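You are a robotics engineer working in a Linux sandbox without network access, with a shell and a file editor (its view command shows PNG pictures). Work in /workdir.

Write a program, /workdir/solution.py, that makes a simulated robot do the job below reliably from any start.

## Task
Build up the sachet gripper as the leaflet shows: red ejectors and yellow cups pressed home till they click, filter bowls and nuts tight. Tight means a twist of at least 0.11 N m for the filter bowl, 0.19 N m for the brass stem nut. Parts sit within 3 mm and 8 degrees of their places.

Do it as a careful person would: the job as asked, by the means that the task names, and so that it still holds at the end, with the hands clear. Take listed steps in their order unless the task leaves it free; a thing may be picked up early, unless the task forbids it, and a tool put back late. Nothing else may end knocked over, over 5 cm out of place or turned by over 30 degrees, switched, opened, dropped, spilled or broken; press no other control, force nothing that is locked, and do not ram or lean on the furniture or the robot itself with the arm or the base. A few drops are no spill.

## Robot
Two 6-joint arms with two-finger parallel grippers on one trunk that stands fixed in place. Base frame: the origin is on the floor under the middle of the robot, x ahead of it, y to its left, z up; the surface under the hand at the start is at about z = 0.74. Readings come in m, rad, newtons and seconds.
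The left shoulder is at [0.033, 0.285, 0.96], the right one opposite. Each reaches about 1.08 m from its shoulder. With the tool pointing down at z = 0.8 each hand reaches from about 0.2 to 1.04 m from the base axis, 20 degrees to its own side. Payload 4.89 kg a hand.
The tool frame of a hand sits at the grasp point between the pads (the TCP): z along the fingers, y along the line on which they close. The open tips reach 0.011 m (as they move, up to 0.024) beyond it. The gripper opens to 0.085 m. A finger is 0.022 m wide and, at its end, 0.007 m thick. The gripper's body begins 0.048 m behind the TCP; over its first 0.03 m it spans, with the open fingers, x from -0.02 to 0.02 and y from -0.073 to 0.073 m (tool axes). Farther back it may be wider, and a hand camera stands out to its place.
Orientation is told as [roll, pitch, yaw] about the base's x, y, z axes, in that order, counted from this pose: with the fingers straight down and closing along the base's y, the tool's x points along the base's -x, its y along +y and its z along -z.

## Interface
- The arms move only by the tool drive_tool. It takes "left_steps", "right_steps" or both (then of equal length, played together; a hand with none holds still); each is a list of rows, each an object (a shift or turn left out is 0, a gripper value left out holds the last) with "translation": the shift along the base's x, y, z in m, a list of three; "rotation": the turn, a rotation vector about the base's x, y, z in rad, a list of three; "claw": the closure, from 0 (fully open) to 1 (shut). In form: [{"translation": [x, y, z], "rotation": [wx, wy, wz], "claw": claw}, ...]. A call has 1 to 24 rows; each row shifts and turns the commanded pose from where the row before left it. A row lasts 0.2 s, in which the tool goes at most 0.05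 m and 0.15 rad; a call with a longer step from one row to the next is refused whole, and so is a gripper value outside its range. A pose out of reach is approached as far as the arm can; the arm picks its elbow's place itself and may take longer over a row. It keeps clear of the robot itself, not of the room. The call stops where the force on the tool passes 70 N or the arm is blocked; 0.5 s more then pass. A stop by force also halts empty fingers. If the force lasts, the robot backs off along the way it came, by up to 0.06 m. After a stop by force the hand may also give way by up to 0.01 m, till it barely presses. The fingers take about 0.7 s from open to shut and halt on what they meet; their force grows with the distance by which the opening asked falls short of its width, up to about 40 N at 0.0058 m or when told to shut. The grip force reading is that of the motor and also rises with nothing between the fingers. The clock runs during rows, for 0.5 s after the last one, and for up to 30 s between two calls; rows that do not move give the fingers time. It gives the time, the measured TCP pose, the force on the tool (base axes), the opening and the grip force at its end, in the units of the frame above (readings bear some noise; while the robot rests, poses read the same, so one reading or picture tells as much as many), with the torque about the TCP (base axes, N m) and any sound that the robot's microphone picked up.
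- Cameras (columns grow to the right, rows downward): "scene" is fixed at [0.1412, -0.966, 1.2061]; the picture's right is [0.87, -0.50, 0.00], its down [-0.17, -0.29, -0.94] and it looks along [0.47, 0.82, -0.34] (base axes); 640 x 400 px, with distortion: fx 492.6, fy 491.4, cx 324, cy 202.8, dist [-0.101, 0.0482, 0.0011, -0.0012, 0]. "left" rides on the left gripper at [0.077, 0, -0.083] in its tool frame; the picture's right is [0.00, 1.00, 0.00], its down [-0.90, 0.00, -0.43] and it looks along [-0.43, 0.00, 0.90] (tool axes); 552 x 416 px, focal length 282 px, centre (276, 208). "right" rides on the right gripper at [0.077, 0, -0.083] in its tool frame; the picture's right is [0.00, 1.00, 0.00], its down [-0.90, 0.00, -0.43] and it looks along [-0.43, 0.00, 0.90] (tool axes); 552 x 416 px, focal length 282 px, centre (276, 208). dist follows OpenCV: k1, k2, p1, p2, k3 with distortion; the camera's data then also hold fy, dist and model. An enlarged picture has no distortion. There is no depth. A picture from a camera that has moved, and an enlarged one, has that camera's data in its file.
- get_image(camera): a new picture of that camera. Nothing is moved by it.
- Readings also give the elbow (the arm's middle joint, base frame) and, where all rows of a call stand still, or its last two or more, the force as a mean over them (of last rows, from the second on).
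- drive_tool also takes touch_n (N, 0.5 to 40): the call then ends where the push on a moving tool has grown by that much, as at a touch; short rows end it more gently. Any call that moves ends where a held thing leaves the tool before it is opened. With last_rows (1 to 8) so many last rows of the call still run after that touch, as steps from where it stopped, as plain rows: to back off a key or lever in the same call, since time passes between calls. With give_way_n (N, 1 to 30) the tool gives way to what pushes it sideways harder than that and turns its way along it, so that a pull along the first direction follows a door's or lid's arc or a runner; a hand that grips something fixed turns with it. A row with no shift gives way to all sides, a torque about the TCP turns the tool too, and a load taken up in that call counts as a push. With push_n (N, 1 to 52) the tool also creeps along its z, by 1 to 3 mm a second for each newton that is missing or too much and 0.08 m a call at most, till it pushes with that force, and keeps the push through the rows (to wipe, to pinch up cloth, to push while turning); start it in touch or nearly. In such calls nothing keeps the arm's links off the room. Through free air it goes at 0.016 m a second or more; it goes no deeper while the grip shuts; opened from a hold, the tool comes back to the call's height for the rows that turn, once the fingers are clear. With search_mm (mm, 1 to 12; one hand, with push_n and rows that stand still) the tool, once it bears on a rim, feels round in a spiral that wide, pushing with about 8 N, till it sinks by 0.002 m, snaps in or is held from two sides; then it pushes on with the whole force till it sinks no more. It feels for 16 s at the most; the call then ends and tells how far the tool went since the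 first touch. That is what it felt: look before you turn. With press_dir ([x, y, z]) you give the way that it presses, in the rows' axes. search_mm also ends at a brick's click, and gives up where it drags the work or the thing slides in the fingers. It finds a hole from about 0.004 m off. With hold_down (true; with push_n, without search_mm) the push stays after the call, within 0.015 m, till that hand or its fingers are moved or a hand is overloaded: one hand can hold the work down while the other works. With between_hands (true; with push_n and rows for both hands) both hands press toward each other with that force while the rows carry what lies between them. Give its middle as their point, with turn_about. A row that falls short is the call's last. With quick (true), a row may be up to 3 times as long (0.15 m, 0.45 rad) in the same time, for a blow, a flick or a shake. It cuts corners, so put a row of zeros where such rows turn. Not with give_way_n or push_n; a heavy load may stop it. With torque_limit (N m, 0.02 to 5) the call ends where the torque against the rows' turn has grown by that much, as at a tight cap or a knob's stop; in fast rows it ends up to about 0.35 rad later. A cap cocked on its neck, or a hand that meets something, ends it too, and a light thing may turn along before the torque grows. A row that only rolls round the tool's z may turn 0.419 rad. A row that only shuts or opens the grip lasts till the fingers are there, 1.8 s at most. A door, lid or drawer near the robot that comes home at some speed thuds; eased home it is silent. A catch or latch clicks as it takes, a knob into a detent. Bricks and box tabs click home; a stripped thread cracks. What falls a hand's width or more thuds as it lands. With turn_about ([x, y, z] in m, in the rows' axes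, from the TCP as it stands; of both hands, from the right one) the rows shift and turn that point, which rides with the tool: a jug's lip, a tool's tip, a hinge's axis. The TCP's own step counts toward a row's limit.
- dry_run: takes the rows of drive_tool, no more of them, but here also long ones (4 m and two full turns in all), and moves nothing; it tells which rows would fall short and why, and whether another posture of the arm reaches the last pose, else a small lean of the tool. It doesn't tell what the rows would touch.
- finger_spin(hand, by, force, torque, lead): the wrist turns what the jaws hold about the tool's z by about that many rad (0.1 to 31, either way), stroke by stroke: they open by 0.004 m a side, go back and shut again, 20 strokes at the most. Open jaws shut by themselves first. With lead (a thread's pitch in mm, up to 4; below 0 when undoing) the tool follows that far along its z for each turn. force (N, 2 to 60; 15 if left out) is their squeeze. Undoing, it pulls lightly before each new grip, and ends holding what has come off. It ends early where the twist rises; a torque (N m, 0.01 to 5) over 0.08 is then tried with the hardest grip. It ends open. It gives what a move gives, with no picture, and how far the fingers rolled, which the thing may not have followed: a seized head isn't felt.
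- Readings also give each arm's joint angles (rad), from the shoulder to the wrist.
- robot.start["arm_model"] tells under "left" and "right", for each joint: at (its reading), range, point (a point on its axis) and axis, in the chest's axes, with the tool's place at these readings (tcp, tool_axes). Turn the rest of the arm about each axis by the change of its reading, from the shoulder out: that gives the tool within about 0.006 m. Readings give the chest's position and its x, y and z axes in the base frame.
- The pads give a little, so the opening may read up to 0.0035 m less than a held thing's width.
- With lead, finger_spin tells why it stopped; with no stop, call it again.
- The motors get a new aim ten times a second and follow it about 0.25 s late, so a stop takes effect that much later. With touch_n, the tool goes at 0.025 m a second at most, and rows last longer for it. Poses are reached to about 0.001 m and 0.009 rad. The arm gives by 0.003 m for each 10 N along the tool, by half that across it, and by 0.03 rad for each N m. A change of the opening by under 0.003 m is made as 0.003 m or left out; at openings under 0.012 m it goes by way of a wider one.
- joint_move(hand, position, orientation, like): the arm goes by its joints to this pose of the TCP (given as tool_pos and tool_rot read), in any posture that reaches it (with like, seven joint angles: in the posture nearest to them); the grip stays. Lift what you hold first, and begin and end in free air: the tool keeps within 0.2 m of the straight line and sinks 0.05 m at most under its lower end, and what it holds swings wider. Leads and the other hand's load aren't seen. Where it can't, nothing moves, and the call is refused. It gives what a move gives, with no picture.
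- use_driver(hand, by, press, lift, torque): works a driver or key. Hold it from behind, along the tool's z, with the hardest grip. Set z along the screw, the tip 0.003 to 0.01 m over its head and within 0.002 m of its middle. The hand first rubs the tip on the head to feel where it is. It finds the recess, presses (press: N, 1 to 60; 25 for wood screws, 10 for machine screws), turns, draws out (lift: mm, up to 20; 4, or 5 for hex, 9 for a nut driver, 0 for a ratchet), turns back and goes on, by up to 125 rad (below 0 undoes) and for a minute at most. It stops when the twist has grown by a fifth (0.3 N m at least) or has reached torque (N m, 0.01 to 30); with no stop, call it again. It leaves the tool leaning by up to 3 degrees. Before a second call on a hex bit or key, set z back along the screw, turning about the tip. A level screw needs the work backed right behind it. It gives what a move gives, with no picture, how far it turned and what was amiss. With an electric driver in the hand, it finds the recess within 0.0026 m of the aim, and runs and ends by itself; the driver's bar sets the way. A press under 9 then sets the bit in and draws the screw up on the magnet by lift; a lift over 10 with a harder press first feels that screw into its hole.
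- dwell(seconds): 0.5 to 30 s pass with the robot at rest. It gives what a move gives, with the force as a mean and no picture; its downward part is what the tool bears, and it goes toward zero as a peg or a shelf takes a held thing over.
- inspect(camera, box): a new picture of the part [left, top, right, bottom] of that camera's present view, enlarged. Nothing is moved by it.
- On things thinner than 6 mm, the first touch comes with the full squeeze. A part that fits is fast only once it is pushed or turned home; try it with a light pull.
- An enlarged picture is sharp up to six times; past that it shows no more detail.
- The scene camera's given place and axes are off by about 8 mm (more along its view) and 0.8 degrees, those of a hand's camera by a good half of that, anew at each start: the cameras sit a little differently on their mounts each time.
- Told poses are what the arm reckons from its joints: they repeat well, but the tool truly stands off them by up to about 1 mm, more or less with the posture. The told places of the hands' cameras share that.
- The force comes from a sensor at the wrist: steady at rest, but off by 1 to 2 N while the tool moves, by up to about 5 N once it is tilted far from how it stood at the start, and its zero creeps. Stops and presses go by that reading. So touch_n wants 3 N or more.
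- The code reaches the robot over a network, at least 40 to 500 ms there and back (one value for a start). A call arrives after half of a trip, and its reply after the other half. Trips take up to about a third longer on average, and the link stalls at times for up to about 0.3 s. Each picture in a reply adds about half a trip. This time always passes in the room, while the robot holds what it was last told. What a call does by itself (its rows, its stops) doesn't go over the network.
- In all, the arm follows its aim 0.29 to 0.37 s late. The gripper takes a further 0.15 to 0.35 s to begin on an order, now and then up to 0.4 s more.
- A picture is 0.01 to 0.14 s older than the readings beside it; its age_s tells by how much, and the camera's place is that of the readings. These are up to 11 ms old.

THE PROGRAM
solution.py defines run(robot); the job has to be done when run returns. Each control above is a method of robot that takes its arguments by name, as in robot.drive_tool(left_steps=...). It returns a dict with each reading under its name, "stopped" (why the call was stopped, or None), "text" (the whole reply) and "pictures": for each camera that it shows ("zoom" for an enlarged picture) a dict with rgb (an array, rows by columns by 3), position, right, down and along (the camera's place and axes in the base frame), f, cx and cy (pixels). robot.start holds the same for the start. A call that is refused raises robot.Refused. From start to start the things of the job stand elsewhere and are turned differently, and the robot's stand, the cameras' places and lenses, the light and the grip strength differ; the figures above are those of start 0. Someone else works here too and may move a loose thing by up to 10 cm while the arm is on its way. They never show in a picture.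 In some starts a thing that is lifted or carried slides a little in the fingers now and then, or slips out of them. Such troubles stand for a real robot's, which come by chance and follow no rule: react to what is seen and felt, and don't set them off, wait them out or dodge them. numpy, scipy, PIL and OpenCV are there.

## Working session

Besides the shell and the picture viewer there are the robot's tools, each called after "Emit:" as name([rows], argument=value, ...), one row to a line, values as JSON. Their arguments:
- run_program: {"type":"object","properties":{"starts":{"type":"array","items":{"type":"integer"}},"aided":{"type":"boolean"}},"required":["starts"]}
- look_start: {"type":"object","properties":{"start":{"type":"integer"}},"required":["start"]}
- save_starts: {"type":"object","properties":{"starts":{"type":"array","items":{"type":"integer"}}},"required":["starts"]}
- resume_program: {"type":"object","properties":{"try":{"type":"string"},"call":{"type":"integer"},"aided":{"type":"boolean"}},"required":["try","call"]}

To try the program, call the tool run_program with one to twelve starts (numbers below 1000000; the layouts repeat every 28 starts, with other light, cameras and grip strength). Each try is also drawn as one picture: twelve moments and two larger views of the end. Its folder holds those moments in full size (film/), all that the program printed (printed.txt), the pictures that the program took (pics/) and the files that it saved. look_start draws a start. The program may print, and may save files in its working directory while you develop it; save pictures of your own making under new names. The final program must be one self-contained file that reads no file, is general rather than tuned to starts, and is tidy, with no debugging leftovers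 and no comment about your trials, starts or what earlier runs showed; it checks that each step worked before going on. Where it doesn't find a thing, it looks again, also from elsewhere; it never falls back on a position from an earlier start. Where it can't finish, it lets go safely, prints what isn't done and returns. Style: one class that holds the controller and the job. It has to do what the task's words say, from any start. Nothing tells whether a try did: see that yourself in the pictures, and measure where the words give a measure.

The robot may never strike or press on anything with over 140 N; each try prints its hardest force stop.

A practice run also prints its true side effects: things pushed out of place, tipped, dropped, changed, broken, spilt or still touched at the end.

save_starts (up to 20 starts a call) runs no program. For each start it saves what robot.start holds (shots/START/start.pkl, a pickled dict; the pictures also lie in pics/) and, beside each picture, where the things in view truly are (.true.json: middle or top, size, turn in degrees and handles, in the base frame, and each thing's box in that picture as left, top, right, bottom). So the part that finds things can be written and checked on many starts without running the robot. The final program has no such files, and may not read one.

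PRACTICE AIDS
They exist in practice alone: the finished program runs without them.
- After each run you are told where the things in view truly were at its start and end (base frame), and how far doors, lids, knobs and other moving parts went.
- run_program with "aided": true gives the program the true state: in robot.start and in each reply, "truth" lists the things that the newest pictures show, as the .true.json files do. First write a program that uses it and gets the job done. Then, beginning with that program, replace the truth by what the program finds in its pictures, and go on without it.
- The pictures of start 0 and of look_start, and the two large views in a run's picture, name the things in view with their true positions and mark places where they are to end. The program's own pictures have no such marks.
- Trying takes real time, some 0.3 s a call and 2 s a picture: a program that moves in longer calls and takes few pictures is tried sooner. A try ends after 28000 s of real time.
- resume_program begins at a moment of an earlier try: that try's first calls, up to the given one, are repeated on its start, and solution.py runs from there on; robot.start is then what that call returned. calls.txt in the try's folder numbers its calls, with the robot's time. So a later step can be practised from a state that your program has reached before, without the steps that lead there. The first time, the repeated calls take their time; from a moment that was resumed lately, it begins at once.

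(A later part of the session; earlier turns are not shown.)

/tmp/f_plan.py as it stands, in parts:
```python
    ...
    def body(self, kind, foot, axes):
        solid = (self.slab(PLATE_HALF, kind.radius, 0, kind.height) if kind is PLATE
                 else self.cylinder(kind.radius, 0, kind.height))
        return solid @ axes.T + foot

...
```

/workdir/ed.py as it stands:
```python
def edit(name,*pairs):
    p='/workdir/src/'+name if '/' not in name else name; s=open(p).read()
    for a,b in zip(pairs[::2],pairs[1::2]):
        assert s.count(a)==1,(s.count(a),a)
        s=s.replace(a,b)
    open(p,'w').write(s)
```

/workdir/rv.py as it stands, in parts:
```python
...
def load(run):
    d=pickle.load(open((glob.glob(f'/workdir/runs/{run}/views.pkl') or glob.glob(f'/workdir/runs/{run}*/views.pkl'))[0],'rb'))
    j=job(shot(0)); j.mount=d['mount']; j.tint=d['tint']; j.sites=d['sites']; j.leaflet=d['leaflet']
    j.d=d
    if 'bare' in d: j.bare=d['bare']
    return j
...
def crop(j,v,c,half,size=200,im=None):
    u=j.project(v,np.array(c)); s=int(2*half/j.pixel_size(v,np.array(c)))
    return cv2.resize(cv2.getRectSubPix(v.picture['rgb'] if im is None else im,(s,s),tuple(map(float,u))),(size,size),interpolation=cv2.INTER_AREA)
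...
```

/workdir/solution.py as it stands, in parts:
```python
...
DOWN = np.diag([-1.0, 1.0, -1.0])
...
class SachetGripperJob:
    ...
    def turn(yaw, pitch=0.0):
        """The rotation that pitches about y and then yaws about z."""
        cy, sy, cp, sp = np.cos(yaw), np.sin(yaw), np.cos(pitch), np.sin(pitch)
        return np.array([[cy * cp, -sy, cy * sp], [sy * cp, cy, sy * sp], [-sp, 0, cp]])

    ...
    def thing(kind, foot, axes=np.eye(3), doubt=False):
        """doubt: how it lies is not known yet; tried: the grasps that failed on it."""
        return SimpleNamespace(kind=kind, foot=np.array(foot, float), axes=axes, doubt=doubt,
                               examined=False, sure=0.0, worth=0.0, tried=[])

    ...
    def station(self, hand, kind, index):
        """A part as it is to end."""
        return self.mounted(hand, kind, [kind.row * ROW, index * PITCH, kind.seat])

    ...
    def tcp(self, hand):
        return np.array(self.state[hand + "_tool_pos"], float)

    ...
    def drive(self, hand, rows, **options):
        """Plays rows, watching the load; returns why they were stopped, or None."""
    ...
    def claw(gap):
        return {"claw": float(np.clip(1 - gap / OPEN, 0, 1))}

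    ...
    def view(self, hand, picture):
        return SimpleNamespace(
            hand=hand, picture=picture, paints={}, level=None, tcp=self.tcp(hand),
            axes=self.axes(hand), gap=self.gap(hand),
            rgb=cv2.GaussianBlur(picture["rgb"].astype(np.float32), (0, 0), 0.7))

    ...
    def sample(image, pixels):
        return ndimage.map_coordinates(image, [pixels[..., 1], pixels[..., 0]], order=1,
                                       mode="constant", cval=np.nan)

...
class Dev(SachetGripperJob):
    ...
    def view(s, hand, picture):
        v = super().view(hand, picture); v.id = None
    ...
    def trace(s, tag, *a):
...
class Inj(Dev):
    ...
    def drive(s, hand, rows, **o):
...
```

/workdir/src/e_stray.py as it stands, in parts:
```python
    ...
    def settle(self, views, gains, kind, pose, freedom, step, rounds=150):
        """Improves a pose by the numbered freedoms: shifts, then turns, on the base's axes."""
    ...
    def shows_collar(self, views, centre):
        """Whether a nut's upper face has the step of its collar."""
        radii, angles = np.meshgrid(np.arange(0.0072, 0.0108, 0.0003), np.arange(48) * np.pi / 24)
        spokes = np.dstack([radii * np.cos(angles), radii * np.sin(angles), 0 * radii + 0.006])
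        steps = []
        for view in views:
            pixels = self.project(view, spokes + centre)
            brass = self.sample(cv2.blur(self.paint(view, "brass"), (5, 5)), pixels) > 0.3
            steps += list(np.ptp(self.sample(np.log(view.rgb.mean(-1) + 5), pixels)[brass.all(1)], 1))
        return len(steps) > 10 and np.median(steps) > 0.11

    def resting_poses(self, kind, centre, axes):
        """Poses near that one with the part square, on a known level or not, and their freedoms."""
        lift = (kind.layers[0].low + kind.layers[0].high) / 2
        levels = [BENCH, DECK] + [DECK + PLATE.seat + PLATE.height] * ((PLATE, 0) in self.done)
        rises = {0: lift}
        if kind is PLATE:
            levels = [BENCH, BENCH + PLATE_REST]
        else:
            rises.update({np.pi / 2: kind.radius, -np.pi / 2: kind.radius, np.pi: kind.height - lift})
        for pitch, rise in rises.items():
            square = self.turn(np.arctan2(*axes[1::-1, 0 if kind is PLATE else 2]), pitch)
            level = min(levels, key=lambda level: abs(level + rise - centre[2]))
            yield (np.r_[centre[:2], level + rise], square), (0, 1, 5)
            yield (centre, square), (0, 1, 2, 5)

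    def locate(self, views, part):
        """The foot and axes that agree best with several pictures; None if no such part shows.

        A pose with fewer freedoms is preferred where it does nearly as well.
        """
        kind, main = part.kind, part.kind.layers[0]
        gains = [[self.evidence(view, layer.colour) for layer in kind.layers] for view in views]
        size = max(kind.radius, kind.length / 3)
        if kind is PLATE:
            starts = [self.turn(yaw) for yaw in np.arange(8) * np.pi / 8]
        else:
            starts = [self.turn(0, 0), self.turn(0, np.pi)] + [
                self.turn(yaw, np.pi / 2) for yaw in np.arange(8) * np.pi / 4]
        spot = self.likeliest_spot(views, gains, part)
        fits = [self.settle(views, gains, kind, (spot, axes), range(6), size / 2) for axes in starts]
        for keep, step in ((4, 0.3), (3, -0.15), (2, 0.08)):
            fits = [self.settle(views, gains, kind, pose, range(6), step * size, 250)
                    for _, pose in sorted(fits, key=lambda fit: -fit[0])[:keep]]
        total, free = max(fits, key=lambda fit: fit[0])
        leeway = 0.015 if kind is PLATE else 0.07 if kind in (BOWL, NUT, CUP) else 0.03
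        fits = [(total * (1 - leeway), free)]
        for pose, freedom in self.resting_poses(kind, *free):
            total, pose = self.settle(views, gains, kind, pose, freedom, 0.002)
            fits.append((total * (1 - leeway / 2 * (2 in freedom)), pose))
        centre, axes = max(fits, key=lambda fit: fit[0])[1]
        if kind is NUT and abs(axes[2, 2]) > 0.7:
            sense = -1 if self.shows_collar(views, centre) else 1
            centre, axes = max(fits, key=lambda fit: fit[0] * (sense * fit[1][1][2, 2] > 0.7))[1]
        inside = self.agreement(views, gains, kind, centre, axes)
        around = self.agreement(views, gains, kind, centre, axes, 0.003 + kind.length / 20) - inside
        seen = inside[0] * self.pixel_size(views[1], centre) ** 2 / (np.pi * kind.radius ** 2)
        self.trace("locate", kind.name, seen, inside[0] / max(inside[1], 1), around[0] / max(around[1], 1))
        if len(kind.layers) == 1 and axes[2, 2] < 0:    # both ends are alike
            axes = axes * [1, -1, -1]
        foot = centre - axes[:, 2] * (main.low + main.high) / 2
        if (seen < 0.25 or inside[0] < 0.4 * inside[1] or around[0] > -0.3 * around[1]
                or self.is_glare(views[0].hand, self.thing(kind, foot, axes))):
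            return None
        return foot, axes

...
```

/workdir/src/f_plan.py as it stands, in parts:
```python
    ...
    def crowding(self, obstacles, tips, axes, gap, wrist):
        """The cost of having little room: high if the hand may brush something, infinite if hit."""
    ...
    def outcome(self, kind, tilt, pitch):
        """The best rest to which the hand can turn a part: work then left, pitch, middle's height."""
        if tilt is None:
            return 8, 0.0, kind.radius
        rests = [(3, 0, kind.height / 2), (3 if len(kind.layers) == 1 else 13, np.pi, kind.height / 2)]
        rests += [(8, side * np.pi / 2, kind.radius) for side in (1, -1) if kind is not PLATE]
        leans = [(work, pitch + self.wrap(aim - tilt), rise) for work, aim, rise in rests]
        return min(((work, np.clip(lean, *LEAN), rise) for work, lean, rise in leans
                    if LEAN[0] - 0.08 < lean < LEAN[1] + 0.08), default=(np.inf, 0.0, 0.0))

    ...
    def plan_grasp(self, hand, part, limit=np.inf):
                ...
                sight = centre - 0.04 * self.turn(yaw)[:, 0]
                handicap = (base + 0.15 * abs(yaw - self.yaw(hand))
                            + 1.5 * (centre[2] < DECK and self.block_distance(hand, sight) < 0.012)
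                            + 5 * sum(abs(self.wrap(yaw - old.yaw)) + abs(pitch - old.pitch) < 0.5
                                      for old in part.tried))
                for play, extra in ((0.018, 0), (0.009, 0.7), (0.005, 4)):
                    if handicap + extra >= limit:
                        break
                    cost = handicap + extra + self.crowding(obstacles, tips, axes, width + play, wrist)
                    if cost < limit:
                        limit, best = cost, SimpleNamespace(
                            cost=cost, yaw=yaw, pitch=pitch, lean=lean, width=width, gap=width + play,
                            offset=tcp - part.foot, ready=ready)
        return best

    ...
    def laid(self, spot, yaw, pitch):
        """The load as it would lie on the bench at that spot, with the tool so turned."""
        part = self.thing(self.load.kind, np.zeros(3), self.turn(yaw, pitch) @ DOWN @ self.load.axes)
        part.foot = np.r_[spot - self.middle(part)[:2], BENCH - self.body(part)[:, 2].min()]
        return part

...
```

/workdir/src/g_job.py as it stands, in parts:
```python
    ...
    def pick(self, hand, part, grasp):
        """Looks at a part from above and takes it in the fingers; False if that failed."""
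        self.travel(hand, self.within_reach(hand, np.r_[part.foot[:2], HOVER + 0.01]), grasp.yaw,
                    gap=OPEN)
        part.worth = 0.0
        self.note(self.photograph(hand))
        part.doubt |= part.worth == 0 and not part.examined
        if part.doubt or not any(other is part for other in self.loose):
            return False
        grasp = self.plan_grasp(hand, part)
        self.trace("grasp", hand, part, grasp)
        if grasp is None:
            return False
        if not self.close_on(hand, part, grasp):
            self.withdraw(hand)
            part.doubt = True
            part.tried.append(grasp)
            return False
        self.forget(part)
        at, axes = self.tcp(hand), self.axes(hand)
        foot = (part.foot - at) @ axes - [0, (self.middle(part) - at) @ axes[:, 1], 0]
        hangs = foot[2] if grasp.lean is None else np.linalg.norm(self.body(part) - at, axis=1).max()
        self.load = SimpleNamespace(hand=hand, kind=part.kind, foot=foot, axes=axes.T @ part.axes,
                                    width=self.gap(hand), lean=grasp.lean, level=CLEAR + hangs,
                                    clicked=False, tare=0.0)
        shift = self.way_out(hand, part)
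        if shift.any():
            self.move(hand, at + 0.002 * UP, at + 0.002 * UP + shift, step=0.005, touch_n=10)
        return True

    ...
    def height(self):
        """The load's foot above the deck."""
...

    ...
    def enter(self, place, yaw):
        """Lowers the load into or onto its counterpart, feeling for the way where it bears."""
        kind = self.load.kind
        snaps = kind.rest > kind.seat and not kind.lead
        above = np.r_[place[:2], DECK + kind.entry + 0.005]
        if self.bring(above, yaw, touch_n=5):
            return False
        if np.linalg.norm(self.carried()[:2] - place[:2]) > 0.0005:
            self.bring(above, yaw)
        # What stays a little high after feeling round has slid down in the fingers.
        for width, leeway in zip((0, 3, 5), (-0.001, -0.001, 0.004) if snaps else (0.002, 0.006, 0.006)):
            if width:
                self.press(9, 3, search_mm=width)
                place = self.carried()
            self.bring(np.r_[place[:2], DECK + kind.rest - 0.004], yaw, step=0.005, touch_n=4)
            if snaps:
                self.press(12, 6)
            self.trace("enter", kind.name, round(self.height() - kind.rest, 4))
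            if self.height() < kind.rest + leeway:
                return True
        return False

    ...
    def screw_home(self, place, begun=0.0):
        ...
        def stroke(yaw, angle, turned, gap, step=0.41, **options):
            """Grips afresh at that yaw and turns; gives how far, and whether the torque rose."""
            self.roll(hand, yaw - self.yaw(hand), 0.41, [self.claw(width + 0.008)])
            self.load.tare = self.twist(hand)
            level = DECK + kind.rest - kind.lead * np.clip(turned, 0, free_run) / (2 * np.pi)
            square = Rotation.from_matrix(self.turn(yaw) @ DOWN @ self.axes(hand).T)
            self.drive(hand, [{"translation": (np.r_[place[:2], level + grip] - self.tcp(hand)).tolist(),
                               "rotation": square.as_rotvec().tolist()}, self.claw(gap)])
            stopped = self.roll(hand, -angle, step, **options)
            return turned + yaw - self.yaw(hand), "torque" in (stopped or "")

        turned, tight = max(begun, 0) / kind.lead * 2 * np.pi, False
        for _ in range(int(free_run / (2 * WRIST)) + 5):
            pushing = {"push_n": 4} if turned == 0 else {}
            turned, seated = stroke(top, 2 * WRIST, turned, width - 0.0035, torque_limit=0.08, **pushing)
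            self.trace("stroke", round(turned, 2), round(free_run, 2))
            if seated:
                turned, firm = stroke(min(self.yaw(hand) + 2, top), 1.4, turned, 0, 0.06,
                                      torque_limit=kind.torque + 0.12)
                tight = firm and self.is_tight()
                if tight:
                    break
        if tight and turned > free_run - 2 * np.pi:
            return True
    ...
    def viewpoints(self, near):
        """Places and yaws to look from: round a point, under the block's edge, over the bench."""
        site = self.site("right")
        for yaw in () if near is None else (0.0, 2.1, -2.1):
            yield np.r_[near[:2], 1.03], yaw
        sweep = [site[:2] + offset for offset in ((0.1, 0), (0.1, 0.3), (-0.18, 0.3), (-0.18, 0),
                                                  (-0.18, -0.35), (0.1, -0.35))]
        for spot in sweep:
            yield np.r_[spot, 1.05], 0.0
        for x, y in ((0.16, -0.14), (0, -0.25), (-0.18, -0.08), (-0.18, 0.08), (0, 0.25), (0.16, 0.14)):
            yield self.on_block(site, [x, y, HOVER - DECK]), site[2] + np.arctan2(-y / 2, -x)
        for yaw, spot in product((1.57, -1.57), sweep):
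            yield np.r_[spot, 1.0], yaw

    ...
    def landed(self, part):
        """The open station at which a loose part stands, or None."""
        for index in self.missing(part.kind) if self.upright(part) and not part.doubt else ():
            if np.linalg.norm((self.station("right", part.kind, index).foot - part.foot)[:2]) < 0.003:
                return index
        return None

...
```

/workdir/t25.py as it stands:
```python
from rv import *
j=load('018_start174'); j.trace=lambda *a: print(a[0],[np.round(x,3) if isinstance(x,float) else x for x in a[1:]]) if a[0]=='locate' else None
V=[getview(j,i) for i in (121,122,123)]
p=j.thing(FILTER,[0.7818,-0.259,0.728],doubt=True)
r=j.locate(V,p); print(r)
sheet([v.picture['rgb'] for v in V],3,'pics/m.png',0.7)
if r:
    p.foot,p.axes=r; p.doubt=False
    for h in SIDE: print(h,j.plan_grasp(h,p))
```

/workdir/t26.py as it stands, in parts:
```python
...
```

```bash
cd /workdir; python3 - <<'E'
from ed import edit
edit('e_stray.py',
'''        self.trace("locate", kind.name, seen, inside[0] / max(inside[1], 1), around[0] / max(around[1], 1))
''','''        filled, spilt = (total / max(weight, 1) for total, weight in (inside, around))
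        self.trace("locate", kind.name, seen, filled, spilt)
''',
'''        if (seen < 0.25 or inside[0] < 0.4 * inside[1] or around[0] > -0.3 * around[1]
''','''        if (seen < 0.25 or filled < 0.4 or filled - spilt < 1.2
''')
E
cat > fin.py <<'E'
import glob,ast,re,sys
src=''.join(open(f).read() for f in sorted(glob.glob('/workdir/src/*.py')))
src=''.join(l for l in src.splitlines(True) if 'self.trace(' not in l)
open(sys.argv[1] if len(sys.argv)>1 else '/workdir/solution.py','w').write(src)
t=ast.parse(src)
names=[n.id for n in ast.walk(t) if isinstance(n,ast.Name) and isinstance(n.ctx,ast.Load)]
attrs=[n.attr for n in ast.walk(t) if isinstance(n,ast.Attribute) and isinstance(n.ctx,ast.Load)]
for n in t.body:
    if isinstance(n,(ast.Import,ast.ImportFrom)):
        for a in n.names:
            if (a.asname or a.name) not in names: print('unused import',a.name)
    if isinstance(n,ast.Assign):
        for x in ast.walk(n.targets[0]):
            if isinstance(x,ast.Name) and x.id not in names: print('unused const',x.id)
for f in ast.walk(t):
    if isinstance(f,ast.FunctionDef):
        if f.name not in attrs+names+['run','__init__']: print('unused def',f.name)
        loads={n.id for n in ast.walk(f) if isinstance(n,ast.Name) and isinstance(n.ctx,ast.Load)}
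        stores={n.id for n in ast.walk(f) if isinstance(n,ast.Name) and isinstance(n.ctx,ast.Store)}|{a.arg for a in f.args.args}
        for v in stores-loads-{'_'}: print('unused var',f.name,v)
    if isinstance(f,ast.Call) and getattr(f.func,'id','')=='SimpleNamespace':
        for k in f.keywords:
            if k.arg not in attrs: print('unused field',k.arg)
    if isinstance(f,ast.Attribute) and isinstance(f.ctx,ast.Store) and f.attr not in attrs: print('unused attr',f.attr)
for i,l in enumerate(src.split('\n'),1):
    if len(l)>100: print('long',i,len(l),l.strip()[:60])
print(src.count('\n'),'lines')
E
python3 fin.py /tmp/final.py
```

```text
long 931 102 steps += list(np.ptp(self.sample(np.log(view.rgb.mean(-1) + 
long 942 102 rises.update({np.pi / 2: kind.radius, -np.pi / 2: kind.radiu
long 963 101 fits = [self.settle(views, gains, kind, (spot, axes), range(
long 1109 102 """The best rest to which the hand can turn a part: work the
long 1112 103 rests = [(3, 0, kind.height / 2), (3 if len(kind.layers) == 
long 1170 103 cost = handicap + extra + self.crowding(obstacles, tips, axe
long 1173 102 cost=cost, yaw=yaw, pitch=pitch, lean=lean, width=width, gap
long 1228 101 part = self.thing(self.load.kind, np.zeros(3), self.turn(yaw
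long 1329 101 hangs = foot[2] if grasp.lean is None else np.linalg.norm(se
long 1429 105 for width, leeway in zip((0, 3, 5), (-0.001, -0.001, 0.004) 
long 1472 105 self.drive(hand, [{"translation": (np.r_[place[:2], level + 
long 1480 105 turned, seated = stroke(top, 2 * WRIST, turned, width - 0.00
long 1533 104 for x, y in ((0.16, -0.14), (0, -0.25), (-0.18, -0.08), (-0.
long 1559 102 if np.linalg.norm((self.station("right", part.kind, index).f
1635 lines
```

```bash
cd /workdir; python3 - <<'E'
from ed import edit
edit('e_stray.py',
'''            steps += list(np.ptp(self.sample(np.log(view.rgb.mean(-1) + 5), pixels)[brass.all(1)], 1))
''','''            shades = self.sample(np.log(view.rgb.mean(-1) + 5), pixels)
            steps += list(np.ptp(shades[brass.all(1)], 1))
''',
'''            rises.update({np.pi / 2: kind.radius, -np.pi / 2: kind.radius, np.pi: kind.height - lift})
''','''            rises.update({np.pi / 2: kind.radius, -np.pi / 2: kind.radius,
                          np.pi: kind.height - lift})
''',
'''        fits = [self.settle(views, gains, kind, (spot, axes), range(6), size / 2) for axes in starts]
''','''        fits = [self.settle(views, gains, kind, (spot, axes), range(6), size / 2)
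                for axes in seeds]
''',
"            starts = [self.turn(yaw) for","            seeds = [self.turn(yaw) for",
"            starts = [self.turn(0, 0),","            seeds = [self.turn(0, 0),")
edit('f_plan.py',
'''"""The best rest to which the hand can turn a part: work then left, pitch, middle's height."""''',
'''"""The best rest to which the hand can turn a part: work left, pitch, middle's height."""''',
'''        rests = [(3, 0, kind.height / 2), (3 if len(kind.layers) == 1 else 13, np.pi, kind.height / 2)]
''','''        rests = [(3, 0, kind.height / 2),
                 (3 if len(kind.layers) == 1 else 13, np.pi, kind.height / 2)]
''',
'''                    cost = handicap + extra + self.crowding(obstacles, tips, axes, width + play, wrist)
''','''                    gap = width + play
                    cost = handicap + extra + self.crowding(obstacles, tips, axes, gap, wrist)
''',"width=width, gap=width + play,","width=width, gap=gap,",
'''        part = self.thing(self.load.kind, np.zeros(3), self.turn(yaw, pitch) @ DOWN @ self.load.axes)
''','''        axes = self.turn(yaw, pitch) @ DOWN @ self.load.axes
        part = self.thing(self.load.kind, np.zeros(3), axes)
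''')
edit('g_job.py',
'''        hangs = foot[2] if grasp.lean is None else np.linalg.norm(self.body(part) - at, axis=1).max()
''','''        swings = np.linalg.norm(self.body(part) - at, axis=1).max()
        hangs = foot[2] if grasp.lean is None else swings
''',
'''        for width, leeway in zip((0, 3, 5), (-0.001, -0.001, 0.004) if snaps else (0.002, 0.006, 0.006)):
''','''        leeways = (-0.001, -0.001, 0.004) if snaps else (0.002, 0.006, 0.006)
        for width, leeway in zip((0, 3, 5), leeways):
''',
'''            self.drive(hand, [{"translation": (np.r_[place[:2], level + grip] - self.tcp(hand)).tolist(),
                               "rotation": square.as_rotvec().tolist()}, self.claw(gap)])
''','''            shift = np.r_[place[:2], level + grip] - self.tcp(hand)
            self.drive(hand, [{"translation": shift.tolist(),
                               "rotation": square.as_rotvec().tolist()}, self.claw(gap)])
''',
'''width - 0.0035, torque_limit=0.08, **pushing)''','''width - 0.0035,
                                    torque_limit=0.08, **pushing)''',
'''(-0.18, -0.08), (-0.18, 0.08), (0, 0.25), (0.16, 0.14)):''','''(-0.18, -0.08), (-0.18, 0.08), (0, 0.25),
                     (0.16, 0.14)):''',
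'''            if np.linalg.norm((self.station("right", part.kind, index).foot - part.foot)[:2]) < 0.003:
''','''            goal = self.station("right", part.kind, index)
            if np.linalg.norm((goal.foot - part.foot)[:2]) < 0.003:
''')
E
python3 fin.py; python3 -m py_compile solution.py; grep -n -i "trace\|debug\|start [0-9]\|earlier\|trial\|open(\|pickle\|truth" solution.py; python3 t25.py | head -1; python3 t26.py | head -3; cp solution.py final_v1.py; cp -r src src_v4
```

```text
1647 lines
locate ['filter element', np.float64(3.294), np.float64(0.966), np.float64(-0.691)]
[0.3795 0.1187 0.748 ] [-0.9233 -0.384   0.    ]
1.3003284931182861 [0.34  0.174 0.748] [ 0.0001 -1.      0.    ] 1.5707963267948966
{0: (np.float64(4.900017148903599), 'left', namespace(cost=np.float64(4.606533802694115), yaw=np.float64(1.5708920179607626), pitch=-0.58, lean=np.float64(0.99), width=0.016, gap=0.034, offset=array([ 0.    , -0.0341,  0.02  ]), ready=array([0.34  , 0.1016, 0.8264])))}
```

Emit:
run_program(starts=[14,15,16,17,18,19,20])

```text
start 14: the program ran to its end; ended at 1134 s after 534 calls; force stops 0; side effects: none; picture: runs/020_start14/film.png
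truly, at the start (base frame, m): filter element middle [0.444, 0.003, 0.758], turned -107.0 degrees; spacer sleeve middle [0.496, 0.228, 0.751], turned -157.0 degrees; filter element middle [0.487, 0.005, 0.758], turned 45.0 degrees; spacer sleeve middle [0.709, 0.155, 0.751], turned 39.0 degrees; filter element middle [0.659, -0.099, 0.758], turned -32.0 degrees; spacer sleeve middle [0.416, 0.155, 0.751], turned 77.0 degrees; backing plate middle [0.489, -0.31, 0.756], turned -94.0 degrees; ejector cartridge middle [0.664, 0.093, 0.758], turned -49.0 degrees; filter bowl middle [0.644, 0.036, 0.765], turned 71.0 degrees; brass stem nut middle [0.722, -0.075, 0.747], turned -126.0 degrees; bellows cup middle [0.59, 0.024, 0.755], turned 11.0 degrees; ejector cartridge middle [0.436, -0.128, 0.758], turned -102.0 degrees; filter bowl middle [0.343, 0.142, 0.765], turned 117.0 degrees; brass stem nut middle [0.479, -0.064, 0.747], turned -127.0 degrees; bellows cup middle [0.349, -0.253, 0.755], turned 55.0 degrees; ejector cartridge middle [0.388, 0.019, 0.758], turned -96.0 degrees
truly, at the end (base frame, m): filter element middle [0.62, -0.1, 0.813], turned -103.0 degrees; spacer sleeve middle [0.536, -0.015, 0.806], turned 112.0 degrees; filter element middle [0.62, -0.015, 0.813], turned 40.0 degrees; spacer sleeve middle [0.536, -0.185, 0.806], turned 38.0 degrees; filter element middle [0.62, -0.185, 0.813], turned 18.0 degrees; spacer sleeve middle [0.536, -0.101, 0.806], turned 77.0 degrees; backing plate middle [0.536, -0.101, 0.821], turned -90.0 degrees; ejector cartridge middle [0.578, -0.015, 0.797], turned -64.0 degrees; filter bowl middle [0.62, -0.1, 0.82], turned 76.0 degrees; brass stem nut middle [0.536, -0.1, 0.832], turned -141.0 degrees;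 bellows cup middle [0.536, -0.015, 0.856], turned 12.0 degrees; ejector cartridge middle [0.578, -0.185, 0.797], turned -87.0 degrees; filter bowl middle [0.62, -0.185, 0.82], turned 117.0 degrees; brass stem nut middle [0.536, -0.015, 0.832], turned -146.0 degrees; bellows cup middle [0.536, -0.1, 0.856], turned 50.0 degrees; ejector cartridge middle [0.578, -0.1, 0.797], turned -91.0 degrees

start 15: the program ran to its end; ended at 1149 s after 515 calls; force stops 0; side effects: none; picture: runs/020_start15/film.png
truly, at the start (base frame, m): filter element middle [0.856, -0.085, 0.758], turned -109.0 degrees; spacer sleeve middle [0.674, 0.297, 0.751], turned -74.0 degrees; filter element middle [0.593, -0.113, 0.758], turned 128.0 degrees; spacer sleeve middle [0.83, 0.078, 0.751], turned -103.0 degrees; filter element middle [0.646, 0.051, 0.758], turned -59.0 degrees; spacer sleeve middle [0.64, -0.201, 0.751], turned -21.0 degrees; backing plate middle [0.645, -0.416, 0.756], turned -102.0 degrees; ejector cartridge middle [0.652, 0.203, 0.758], turned -152.0 degrees; filter bowl middle [0.624, 0.15, 0.765], turned -97.0 degrees; brass stem nut middle [0.844, -0.216, 0.747], turned -95.0 degrees; bellows cup middle [0.574, -0.581, 0.755], turned -59.0 degrees; ejector cartridge middle [0.952, 0.224, 0.758], turned -88.0 degrees; filter bowl middle [0.643, -0.032, 0.765], turned 34.0 degrees; brass stem nut middle [0.823, -0.459, 0.747], turned -2.0 degrees; bellows cup middle [0.782, -0.372, 0.755], turned 99.0 degrees; ejector cartridge middle [0.51, -0.128, 0.758], turned 135.0 degrees
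truly, at the end (base frame, m): filter element middle [0.77, -0.15, 0.813], turned -109.0 degrees; spacer sleeve middle [0.686, -0.065, 0.806], turned -74.0 degrees; filter element middle [0.77, -0.236, 0.813], turned 128.0 degrees; spacer sleeve middle [0.686, -0.15, 0.806], turned -123.0 degrees; filter element middle [0.77, -0.065, 0.813], turned -59.0 degrees; spacer sleeve middle [0.686, -0.236, 0.806], turned 0.0 degrees; backing plate middle [0.686, -0.151, 0.821], turned -90.0 degrees; ejector cartridge middle [0.728, -0.065, 0.797], turned -156.0 degrees; filter bowl middle [0.77, -0.065, 0.82], turned -92.0 degrees; brass stem nut middle [0.686, -0.065, 0.832], turned -106.0 degrees; bellows cup middle [0.686, -0.235, 0.856], turned -56.0 degrees; ejector cartridge middle [0.728, -0.235, 0.797], turned -78.0 degrees; filter bowl middle [0.77, -0.15, 0.82], turned 19.0 degrees; brass stem nut middle [0.686, -0.235, 0.832], turned -17.0 degrees; bellows cup middle [0.686, -0.065, 0.856], turned 105.0 degrees; ejector cartridge middle [0.728, -0.15, 0.797], turned 150.0 degrees

start 16: the program ran to its end; ended at 1242 s after 607 calls; force stops 0; side effects: none; picture: runs/020_start16/film.png
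truly, at the start (base frame, m): filter element middle [0.763, -0.122, 0.758], turned 9.0 degrees; spacer sleeve middle [0.383, -0.033, 0.751], turned 81.0 degrees; filter element middle [0.514, -0.001, 0.758], turned 163.0 degrees; spacer sleeve middle [0.455, -0.044, 0.751], turned -131.0 degrees; filter element middle [0.485, -0.093, 0.758], turned -52.0 degrees; spacer sleeve middle [0.809, 0.171, 0.751], turned 168.0 degrees; backing plate middle [0.518, -0.353, 0.756], turned -76.0 degrees; ejector cartridge middle [0.493, 0.046, 0.758], turned 80.0 degrees; filter bowl middle [0.701, -0.11, 0.765], turned 27.0 degrees; brass stem nut middle [0.427, -0.272, 0.747], turned -166.0 degrees; bellows cup middle [0.448, -0.175, 0.755], turned -169.0 degrees; ejector cartridge middle [0.725, 0.076, 0.758], turned -149.0 degrees; filter bowl middle [0.704, 0.218, 0.765], turned -98.0 degrees; brass stem nut middle [0.666, -0.177, 0.747], turned -106.0 degrees; bellows cup middle [0.509, -0.527, 0.755], turned -61.0 degrees; ejector cartridge middle [0.499, 0.082, 0.758], turned -105.0 degrees
truly, at the end (base frame, m): filter element middle [0.62, -0.235, 0.813], turned 9.0 degrees; spacer sleeve middle [0.536, -0.235, 0.806], turned 81.0 degrees; filter element middle [0.62, -0.065, 0.813], turned 158.0 degrees; spacer sleeve middle [0.536, -0.15, 0.806], turned 139.0 degrees; filter element middle [0.62, -0.15, 0.813], turned -46.0 degrees; spacer sleeve middle [0.536, -0.065, 0.806], turned 158.0 degrees; backing plate middle [0.537, -0.15, 0.821], turned -90.0 degrees; ejector cartridge middle [0.578, -0.15, 0.797], turned -131.0 degrees; filter bowl middle [0.62, -0.235, 0.82], turned 22.0 degrees; brass stem nut middle [0.536, -0.15, 0.832], turned -179.0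 degrees; bellows cup middle [0.536, -0.065, 0.856], turned -169.0 degrees; ejector cartridge middle [0.578, -0.235, 0.797], turned -160.0 degrees; filter bowl middle [0.62, -0.065, 0.82], turned -98.0 degrees; brass stem nut middle [0.536, -0.065, 0.832], turned -141.0 degrees; bellows cup middle [0.536, -0.235, 0.856], turned -61.0 degrees; ejector cartridge middle [0.578, -0.065, 0.797], turned -65.0 degrees

start 17: the program ran to its end; ended at 1169 s after 562 calls; force stops 0; side effects: none; picture: runs/020_start17/film.png
truly, at the start (base frame, m): filter element middle [0.647, 0.032, 0.758], turned -105.0 degrees; spacer sleeve middle [0.61, 0.283, 0.751], turned 122.0 degrees; filter element middle [0.455, 0.118, 0.758], turned 158.0 degrees; spacer sleeve middle [0.48, -0.078, 0.751], turned 29.0 degrees; filter element middle [0.675, -0.039, 0.758], turned -12.0 degrees; spacer sleeve middle [0.458, -0.013, 0.751], turned -125.0 degrees; backing plate middle [0.53, -0.369, 0.756], turned -73.0 degrees; ejector cartridge middle [0.652, -0.006, 0.758], turned -100.0 degrees; filter bowl middle [0.475, 0.194, 0.765], turned 13.0 degrees; brass stem nut middle [0.569, -0.224, 0.747], turned 71.0 degrees; bellows cup middle [0.673, -0.154, 0.755], turned -1.0 degrees; ejector cartridge middle [0.491, -0.123, 0.758], turned 68.0 degrees; filter bowl middle [0.564, 0.312, 0.765], turned 2.0 degrees; brass stem nut middle [0.715, -0.088, 0.747], turned 11.0 degrees; bellows cup middle [0.448, -0.206, 0.755], turned -113.0 degrees; ejector cartridge middle [0.436, 0.071, 0.758], turned 4.0 degrees
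truly, at the end (base frame, m): filter element middle [0.62, -0.016, 0.813], turned -100.0 degrees; spacer sleeve middle [0.536, -0.015, 0.806], turned 42.0 degrees; filter element middle [0.62, -0.101, 0.813], turned 159.0 degrees; spacer sleeve middle [0.536, -0.185, 0.806], turned 59.0 degrees; filter element middle [0.62, -0.185, 0.813], turned -12.0 degrees; spacer sleeve middle [0.536, -0.1, 0.806], turned -125.0 degrees; backing plate middle [0.536, -0.1, 0.821], turned -90.0 degrees; ejector cartridge middle [0.578, -0.1, 0.797], turned -82.0 degrees; filter bowl middle [0.62, -0.1, 0.82], turned -5.0 degrees; brass stem nut middle [0.536, -0.185, 0.832], turned 51.0 degrees; bellows cup middle [0.536, -0.1, 0.856], turned 4.0 degrees; ejector cartridge middle [0.578, -0.185, 0.797], turned 73.0 degrees; filter bowl middle [0.62, -0.015, 0.82], turned -3.0 degrees; brass stem nut middle [0.536, -0.015, 0.832], turned -1.0 degrees; bellows cup middle [0.536, -0.185, 0.856], turned -117.0 degrees; ejector cartridge middle [0.578, -0.015, 0.797], turned 28.0 degrees

start 18: the program ran to its end; ended at 1288 s after 632 calls; force stops 0; side effects: none; picture: runs/020_start18/film.png
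truly, at the start (base frame, m): filter element middle [0.45, 0.111, 0.758], turned 83.0 degrees; spacer sleeve middle [0.834, 0.436, 0.751], turned 141.0 degrees; filter element middle [0.52, 0.221, 0.758], turned -50.0 degrees; spacer sleeve middle [0.751, 0.24, 0.751], turned 106.0 degrees; filter element middle [0.495, 0.1, 0.758], turned 144.0 degrees; spacer sleeve middle [0.745, 0.085, 0.751], turned -63.0 degrees; backing plate middle [0.557, -0.124, 0.756], turned -81.0 degrees; ejector cartridge middle [0.554, 0.274, 0.758], turned -93.0 degrees; filter bowl middle [0.74, 0.439, 0.765], turned -17.0 degrees; brass stem nut middle [0.627, -0.026, 0.747], turned -159.0 degrees; bellows cup middle [0.639, -0.192, 0.755], turned 21.0 degrees; ejector cartridge middle [0.619, 0.274, 0.758], turned -42.0 degrees; filter bowl middle [0.702, 0.117, 0.765], turned 2.0 degrees; brass stem nut middle [0.818, 0.021, 0.747], turned 73.0 degrees; bellows cup middle [0.716, -0.048, 0.755], turned 102.0 degrees; ejector cartridge middle [0.752, 0.321, 0.758], turned 125.0 degrees
truly, at the end (base frame, m): filter element middle [0.67, 0.15, 0.813], turned 84.0 degrees; spacer sleeve middle [0.587, 0.235, 0.806], turned 112.0 degrees; filter element middle [0.67, 0.235, 0.813], turned -45.0 degrees; spacer sleeve middle [0.587, 0.15, 0.806], turned 130.0 degrees; filter element middle [0.67, 0.064, 0.813], turned 139.0 degrees; spacer sleeve middle [0.586, 0.065, 0.806], turned -83.0 degrees; backing plate middle [0.586, 0.15, 0.821], turned -90.0 degrees; ejector cartridge middle [0.628, 0.15, 0.797], turned -69.0 degrees; filter bowl middle [0.67, 0.235, 0.82], turned -12.0 degrees; brass stem nut middle [0.586, 0.065, 0.832], turned -175.0 degrees; bellows cup middle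 [0.586, 0.065, 0.856], turned 16.0 degrees; ejector cartridge middle [0.628, 0.235, 0.797], turned 107.0 degrees; filter bowl middle [0.67, 0.15, 0.82], turned 2.0 degrees; brass stem nut middle [0.586, 0.235, 0.832], turned 56.0 degrees; bellows cup middle [0.586, 0.235, 0.856], turned 97.0 degrees; ejector cartridge middle [0.628, 0.065, 0.797], turned 120.0 degrees

start 19: the program ran to its end; ended at 1087 s after 520 calls; force stops 0; side effects: none; picture: runs/020_start19/film.png
truly, at the start (base frame, m): filter element middle [0.565, 0.102, 0.758], turned 141.0 degrees; spacer sleeve middle [0.582, -0.199, 0.751], turned -47.0 degrees; filter element middle [0.787, -0.155, 0.758], turned 55.0 degrees; spacer sleeve middle [0.565, -0.14, 0.751], turned -146.0 degrees; filter element middle [0.792, -0.284, 0.758], turned 46.0 degrees; spacer sleeve middle [0.59, -0.023, 0.751], turned 152.0 degrees; backing plate middle [0.64, -0.49, 0.756], turned -99.0 degrees; ejector cartridge middle [0.494, -0.064, 0.758], turned 137.0 degrees; filter bowl middle [0.744, 0.168, 0.765], turned -54.0 degrees; brass stem nut middle [0.702, -0.336, 0.747], turned -90.0 degrees; bellows cup middle [0.534, -0.273, 0.755], turned 113.0 degrees; ejector cartridge middle [0.74, 0.225, 0.758], turned 49.0 degrees; filter bowl middle [0.869, 0.046, 0.765], turned -99.0 degrees; brass stem nut middle [0.826, -0.362, 0.747], turned -62.0 degrees; bellows cup middle [0.471, -0.39, 0.755], turned -153.0 degrees; ejector cartridge middle [0.85, -0.122, 0.758], turned -17.0 degrees
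truly, at the end (base frame, m): filter element middle [0.72, -0.115, 0.813], turned 141.0 degrees; spacer sleeve middle [0.636, -0.285, 0.806], turned -76.0 degrees; filter element middle [0.72, -0.201, 0.813], turned 54.0 degrees; spacer sleeve middle [0.636, -0.2, 0.806], turned -167.0 degrees; filter element middle [0.72, -0.286, 0.813], turned 51.0 degrees; spacer sleeve middle [0.636, -0.115, 0.806], turned 152.0 degrees; backing plate middle [0.636, -0.201, 0.821], turned -90.0 degrees; ejector cartridge middle [0.678, -0.2, 0.797], turned 166.0 degrees; filter bowl middle [0.72, -0.115, 0.82], turned -73.0 degrees; brass stem nut middle [0.636, -0.285, 0.832], turned -105.0 degrees; ejector cartridge middle [0.678, -0.115, 0.797], turned 69.0 degrees; filter bowl middle [0.72, -0.2, 0.82], turned -103.0 degrees; brass stem nut middle [0.636, -0.2, 0.832], turned -81.0 degrees; bellows cup middle [0.636, -0.2, 0.856], turned -159.0 degrees; ejector cartridge middle [0.678, -0.285, 0.797], turned -12.0 degrees; filter bowl middle [0.72, -0.285, 0.82], turned 88.0 degrees

start 20: the program ran to its end; ended at 1156 s after 539 calls; force stops 0; side effects: none; picture: runs/020_start20/film.png
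truly, at the start (base frame, m): filter element middle [0.744, 0.021, 0.758], turned 61.0 degrees; spacer sleeve middle [0.54, 0.044, 0.751], turned -113.0 degrees; filter element middle [0.546, -0.004, 0.758], turned -4.0 degrees; spacer sleeve middle [0.6, 0.277, 0.751], turned -119.0 degrees; filter element middle [0.811, -0.155, 0.758], turned -158.0 degrees; spacer sleeve middle [0.869, 0.233, 0.751], turned 177.0 degrees; backing plate middle [0.536, -0.328, 0.756], turned -90.0 degrees; ejector cartridge middle [0.722, 0.087, 0.758], turned -156.0 degrees; filter bowl middle [0.741, -0.143, 0.765], turned 178.0 degrees; brass stem nut middle [0.683, -0.351, 0.747], turned -37.0 degrees; bellows cup middle [0.643, -0.445, 0.755], turned 32.0 degrees; ejector cartridge middle [0.808, 0.047, 0.758], turned -92.0 degrees; filter bowl middle [0.355, -0.045, 0.765], turned -179.0 degrees; brass stem nut middle [0.613, -0.231, 0.747], turned -81.0 degrees; bellows cup middle [0.552, -0.537, 0.755], turned 94.0 degrees; ejector cartridge middle [0.497, -0.1, 0.758], turned -43.0 degrees
truly, at the end (base frame, m): filter element middle [0.67, -0.015, 0.813], turned 57.0 degrees; spacer sleeve middle [0.586, -0.101, 0.806], turned -123.0 degrees; spacer sleeve middle [0.586, -0.015, 0.806], turned -119.0 degrees; filter element middle [0.67, -0.185, 0.813], turned -158.0 degrees; spacer sleeve middle [0.586, -0.186, 0.806], turned -169.0 degrees; backing plate middle [0.586, -0.101, 0.821], turned -90.0 degrees; filter bowl middle [0.67, -0.185, 0.82], turned 178.0 degrees; brass stem nut middle [0.586, -0.185, 0.832], turned -50.0 degrees; bellows cup middle [0.586, -0.1, 0.856], turned 27.0 degrees; ejector cartridge middle [0.628, -0.1, 0.797], turned -88.0 degrees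; filter bowl middle [0.67, -0.1, 0.82], turned 178.0 degrees; brass stem nut middle [0.586, -0.1, 0.832], turned -101.0 degrees; bellows cup middle [0.586, -0.185, 0.856], turned 99.0 degrees; ejector cartridge middle [0.628, -0.185, 0.797], turned -38.0 degrees; filter bowl middle [0.67, -0.015, 0.82], turned 171.0 degrees; brass stem nut middle [0.586, -0.015, 0.832], turned -178.0 degrees
```

```bash
cd /workdir; ls runs | grep ^020; cmp solution.py final_v1.py && echo same; ls runs/020_start14; for s in 14 15 16 17 18 19 20; do echo == $s; wc -l runs/020_start$s/calls.txt; cat runs/020_start$s/printed.txt | head -20; done
```

```text
020_start14
020_start15
020_start16
020_start17
020_start18
020_start19
020_start20
same
calls.txt
film
film.png
pics
printed.txt
solution.py
== 14
534 runs/020_start14/calls.txt
== 15
515 runs/020_start15/calls.txt
== 16
607 runs/020_start16/calls.txt
== 17
562 runs/020_start17/calls.txt
== 18
632 runs/020_start18/calls.txt
== 19
520 runs/020_start19/calls.txt
== 20
539 runs/020_start20/calls.txt
```

View /workdir/runs/020_start14/film.png

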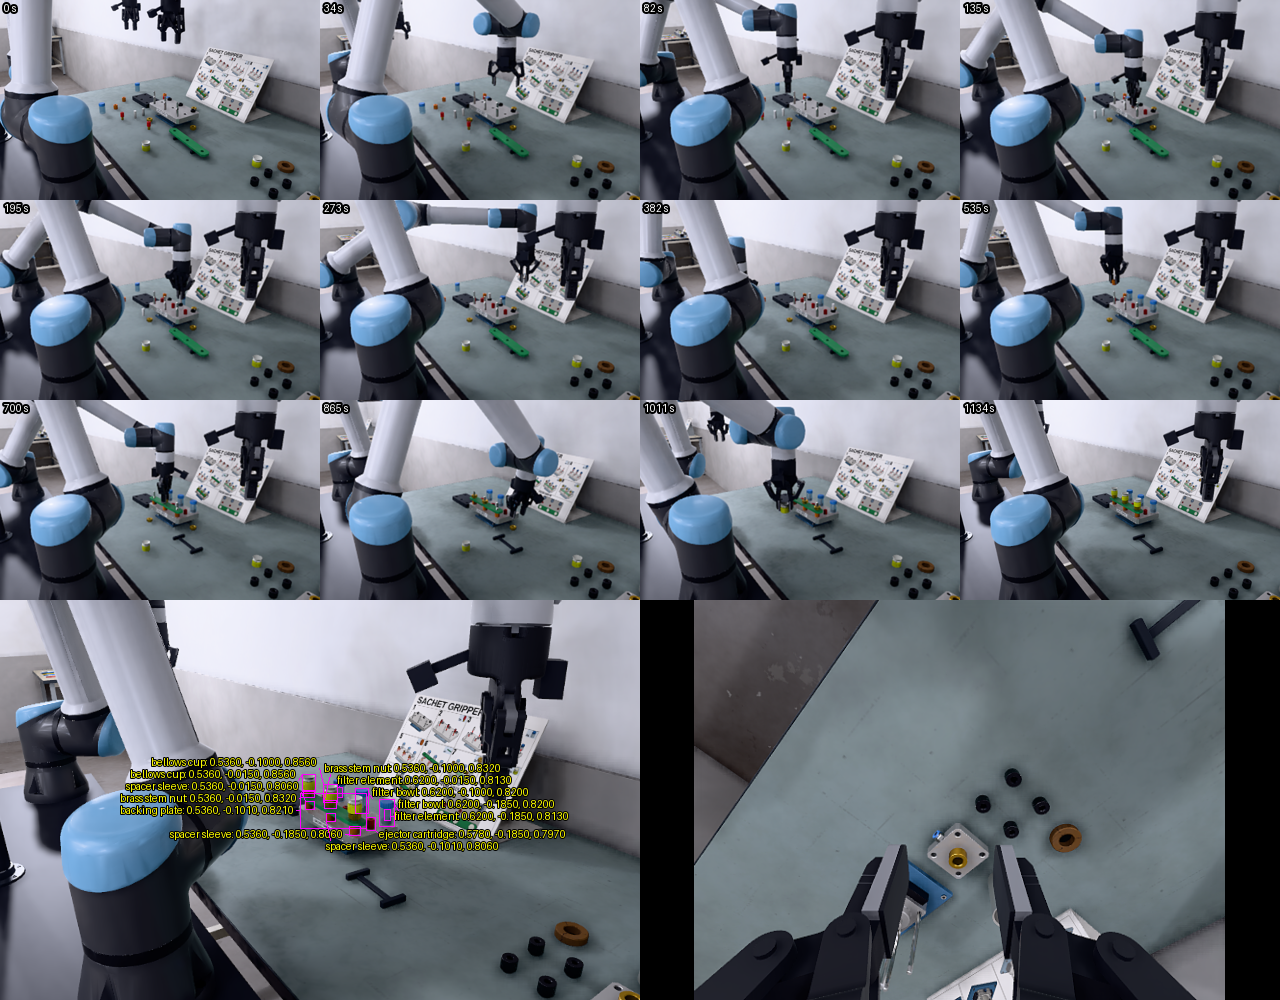

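```bash
cd /workdir; ls runs/020_start14/film; ls runs/020_start14/pics | tail -8; head -30 runs/020_start16/calls.txt | cut -c1-260
```

```text
00_0s.png
01_34s.png
02_82s.png
03_135s.png
04_195s.png
05_273s.png
06_382s.png
07_535s.png
08_700s.png
09_865s.png
10_1011s.png
11_1134s.png
560_zoom.json
560_zoom.png
571_right.json
571_right.png
574_zoom.json
574_zoom.png
589_zoom.json
589_zoom.png
1 1.8 s drive_tool
2 1.8 s get_image
3 4.2 s drive_tool
4 4.3 s get_image
5 6.7 s drive_tool
6 8.5 s drive_tool
7 8.5 s get_image
8 11.1 s drive_tool
9 11.2 s get_image
10 13.4 s drive_tool
11 13.5 s get_image
12 15.6 s drive_tool
13 16.5 s drive_tool
14 16.6 s inspect
15 17.9 s drive_tool
16 19.5 s drive_tool
17 19.6 s inspect
18 20.6 s drive_tool
19 21.6 s drive_tool
20 23.2 s drive_tool
21 23.3 s inspect
22 24.4 s drive_tool
23 27.3 s drive_tool
24 27.4 s inspect
25 28.5 s drive_tool
26 29.4 s drive_tool
27 31.0 s drive_tool
28 31.1 s inspect
29 32.4 s drive_tool
30 34.5 s drive_tool
```

```bash
cd /workdir; cat > endview.py <<'EOF'
import sys,glob
from PIL import Image, ImageDraw
run=sys.argv[1]
ds=sorted(glob.glob(f'runs/{run}_start*'),key=lambda d:int(d.split('start')[1]))
W=Image.new('RGB',(4*450,((len(ds)+3)//4)*360))
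for i,d in enumerate(ds):
    f=sorted(glob.glob(d+'/film/*.png'))[-1]
    im=Image.open(f).convert('RGB')
    import numpy as np
    a=np.asarray(im).astype(int)
    g=(a[...,1]>a[...,0]+30)&(a[...,1]>a[...,2]+15)
    y=(a[...,0]>a[...,2]+60)&(a[...,1]>a[...,2]+60)&(abs(a[...,0]-a[...,1])<35)
    ys,xs=np.nonzero(y)
    cx,cy=(int(np.median(xs)),int(np.median(ys))) if len(xs) else (im.width//2,im.height//2)
    c=im.crop((cx-65,cy-50,cx+85,cy+70)).resize((450,360),Image.LANCZOS)
    ImageDraw.Draw(c).text((4,4),d.split('/')[-1],fill='red')
    W.paste(c,((i%4)*450,(i//4)*360))
W.save('/tmp/end.png'); print(im.size)
EOF
python3 endview.py 020
```

```text
(640, 400)
```

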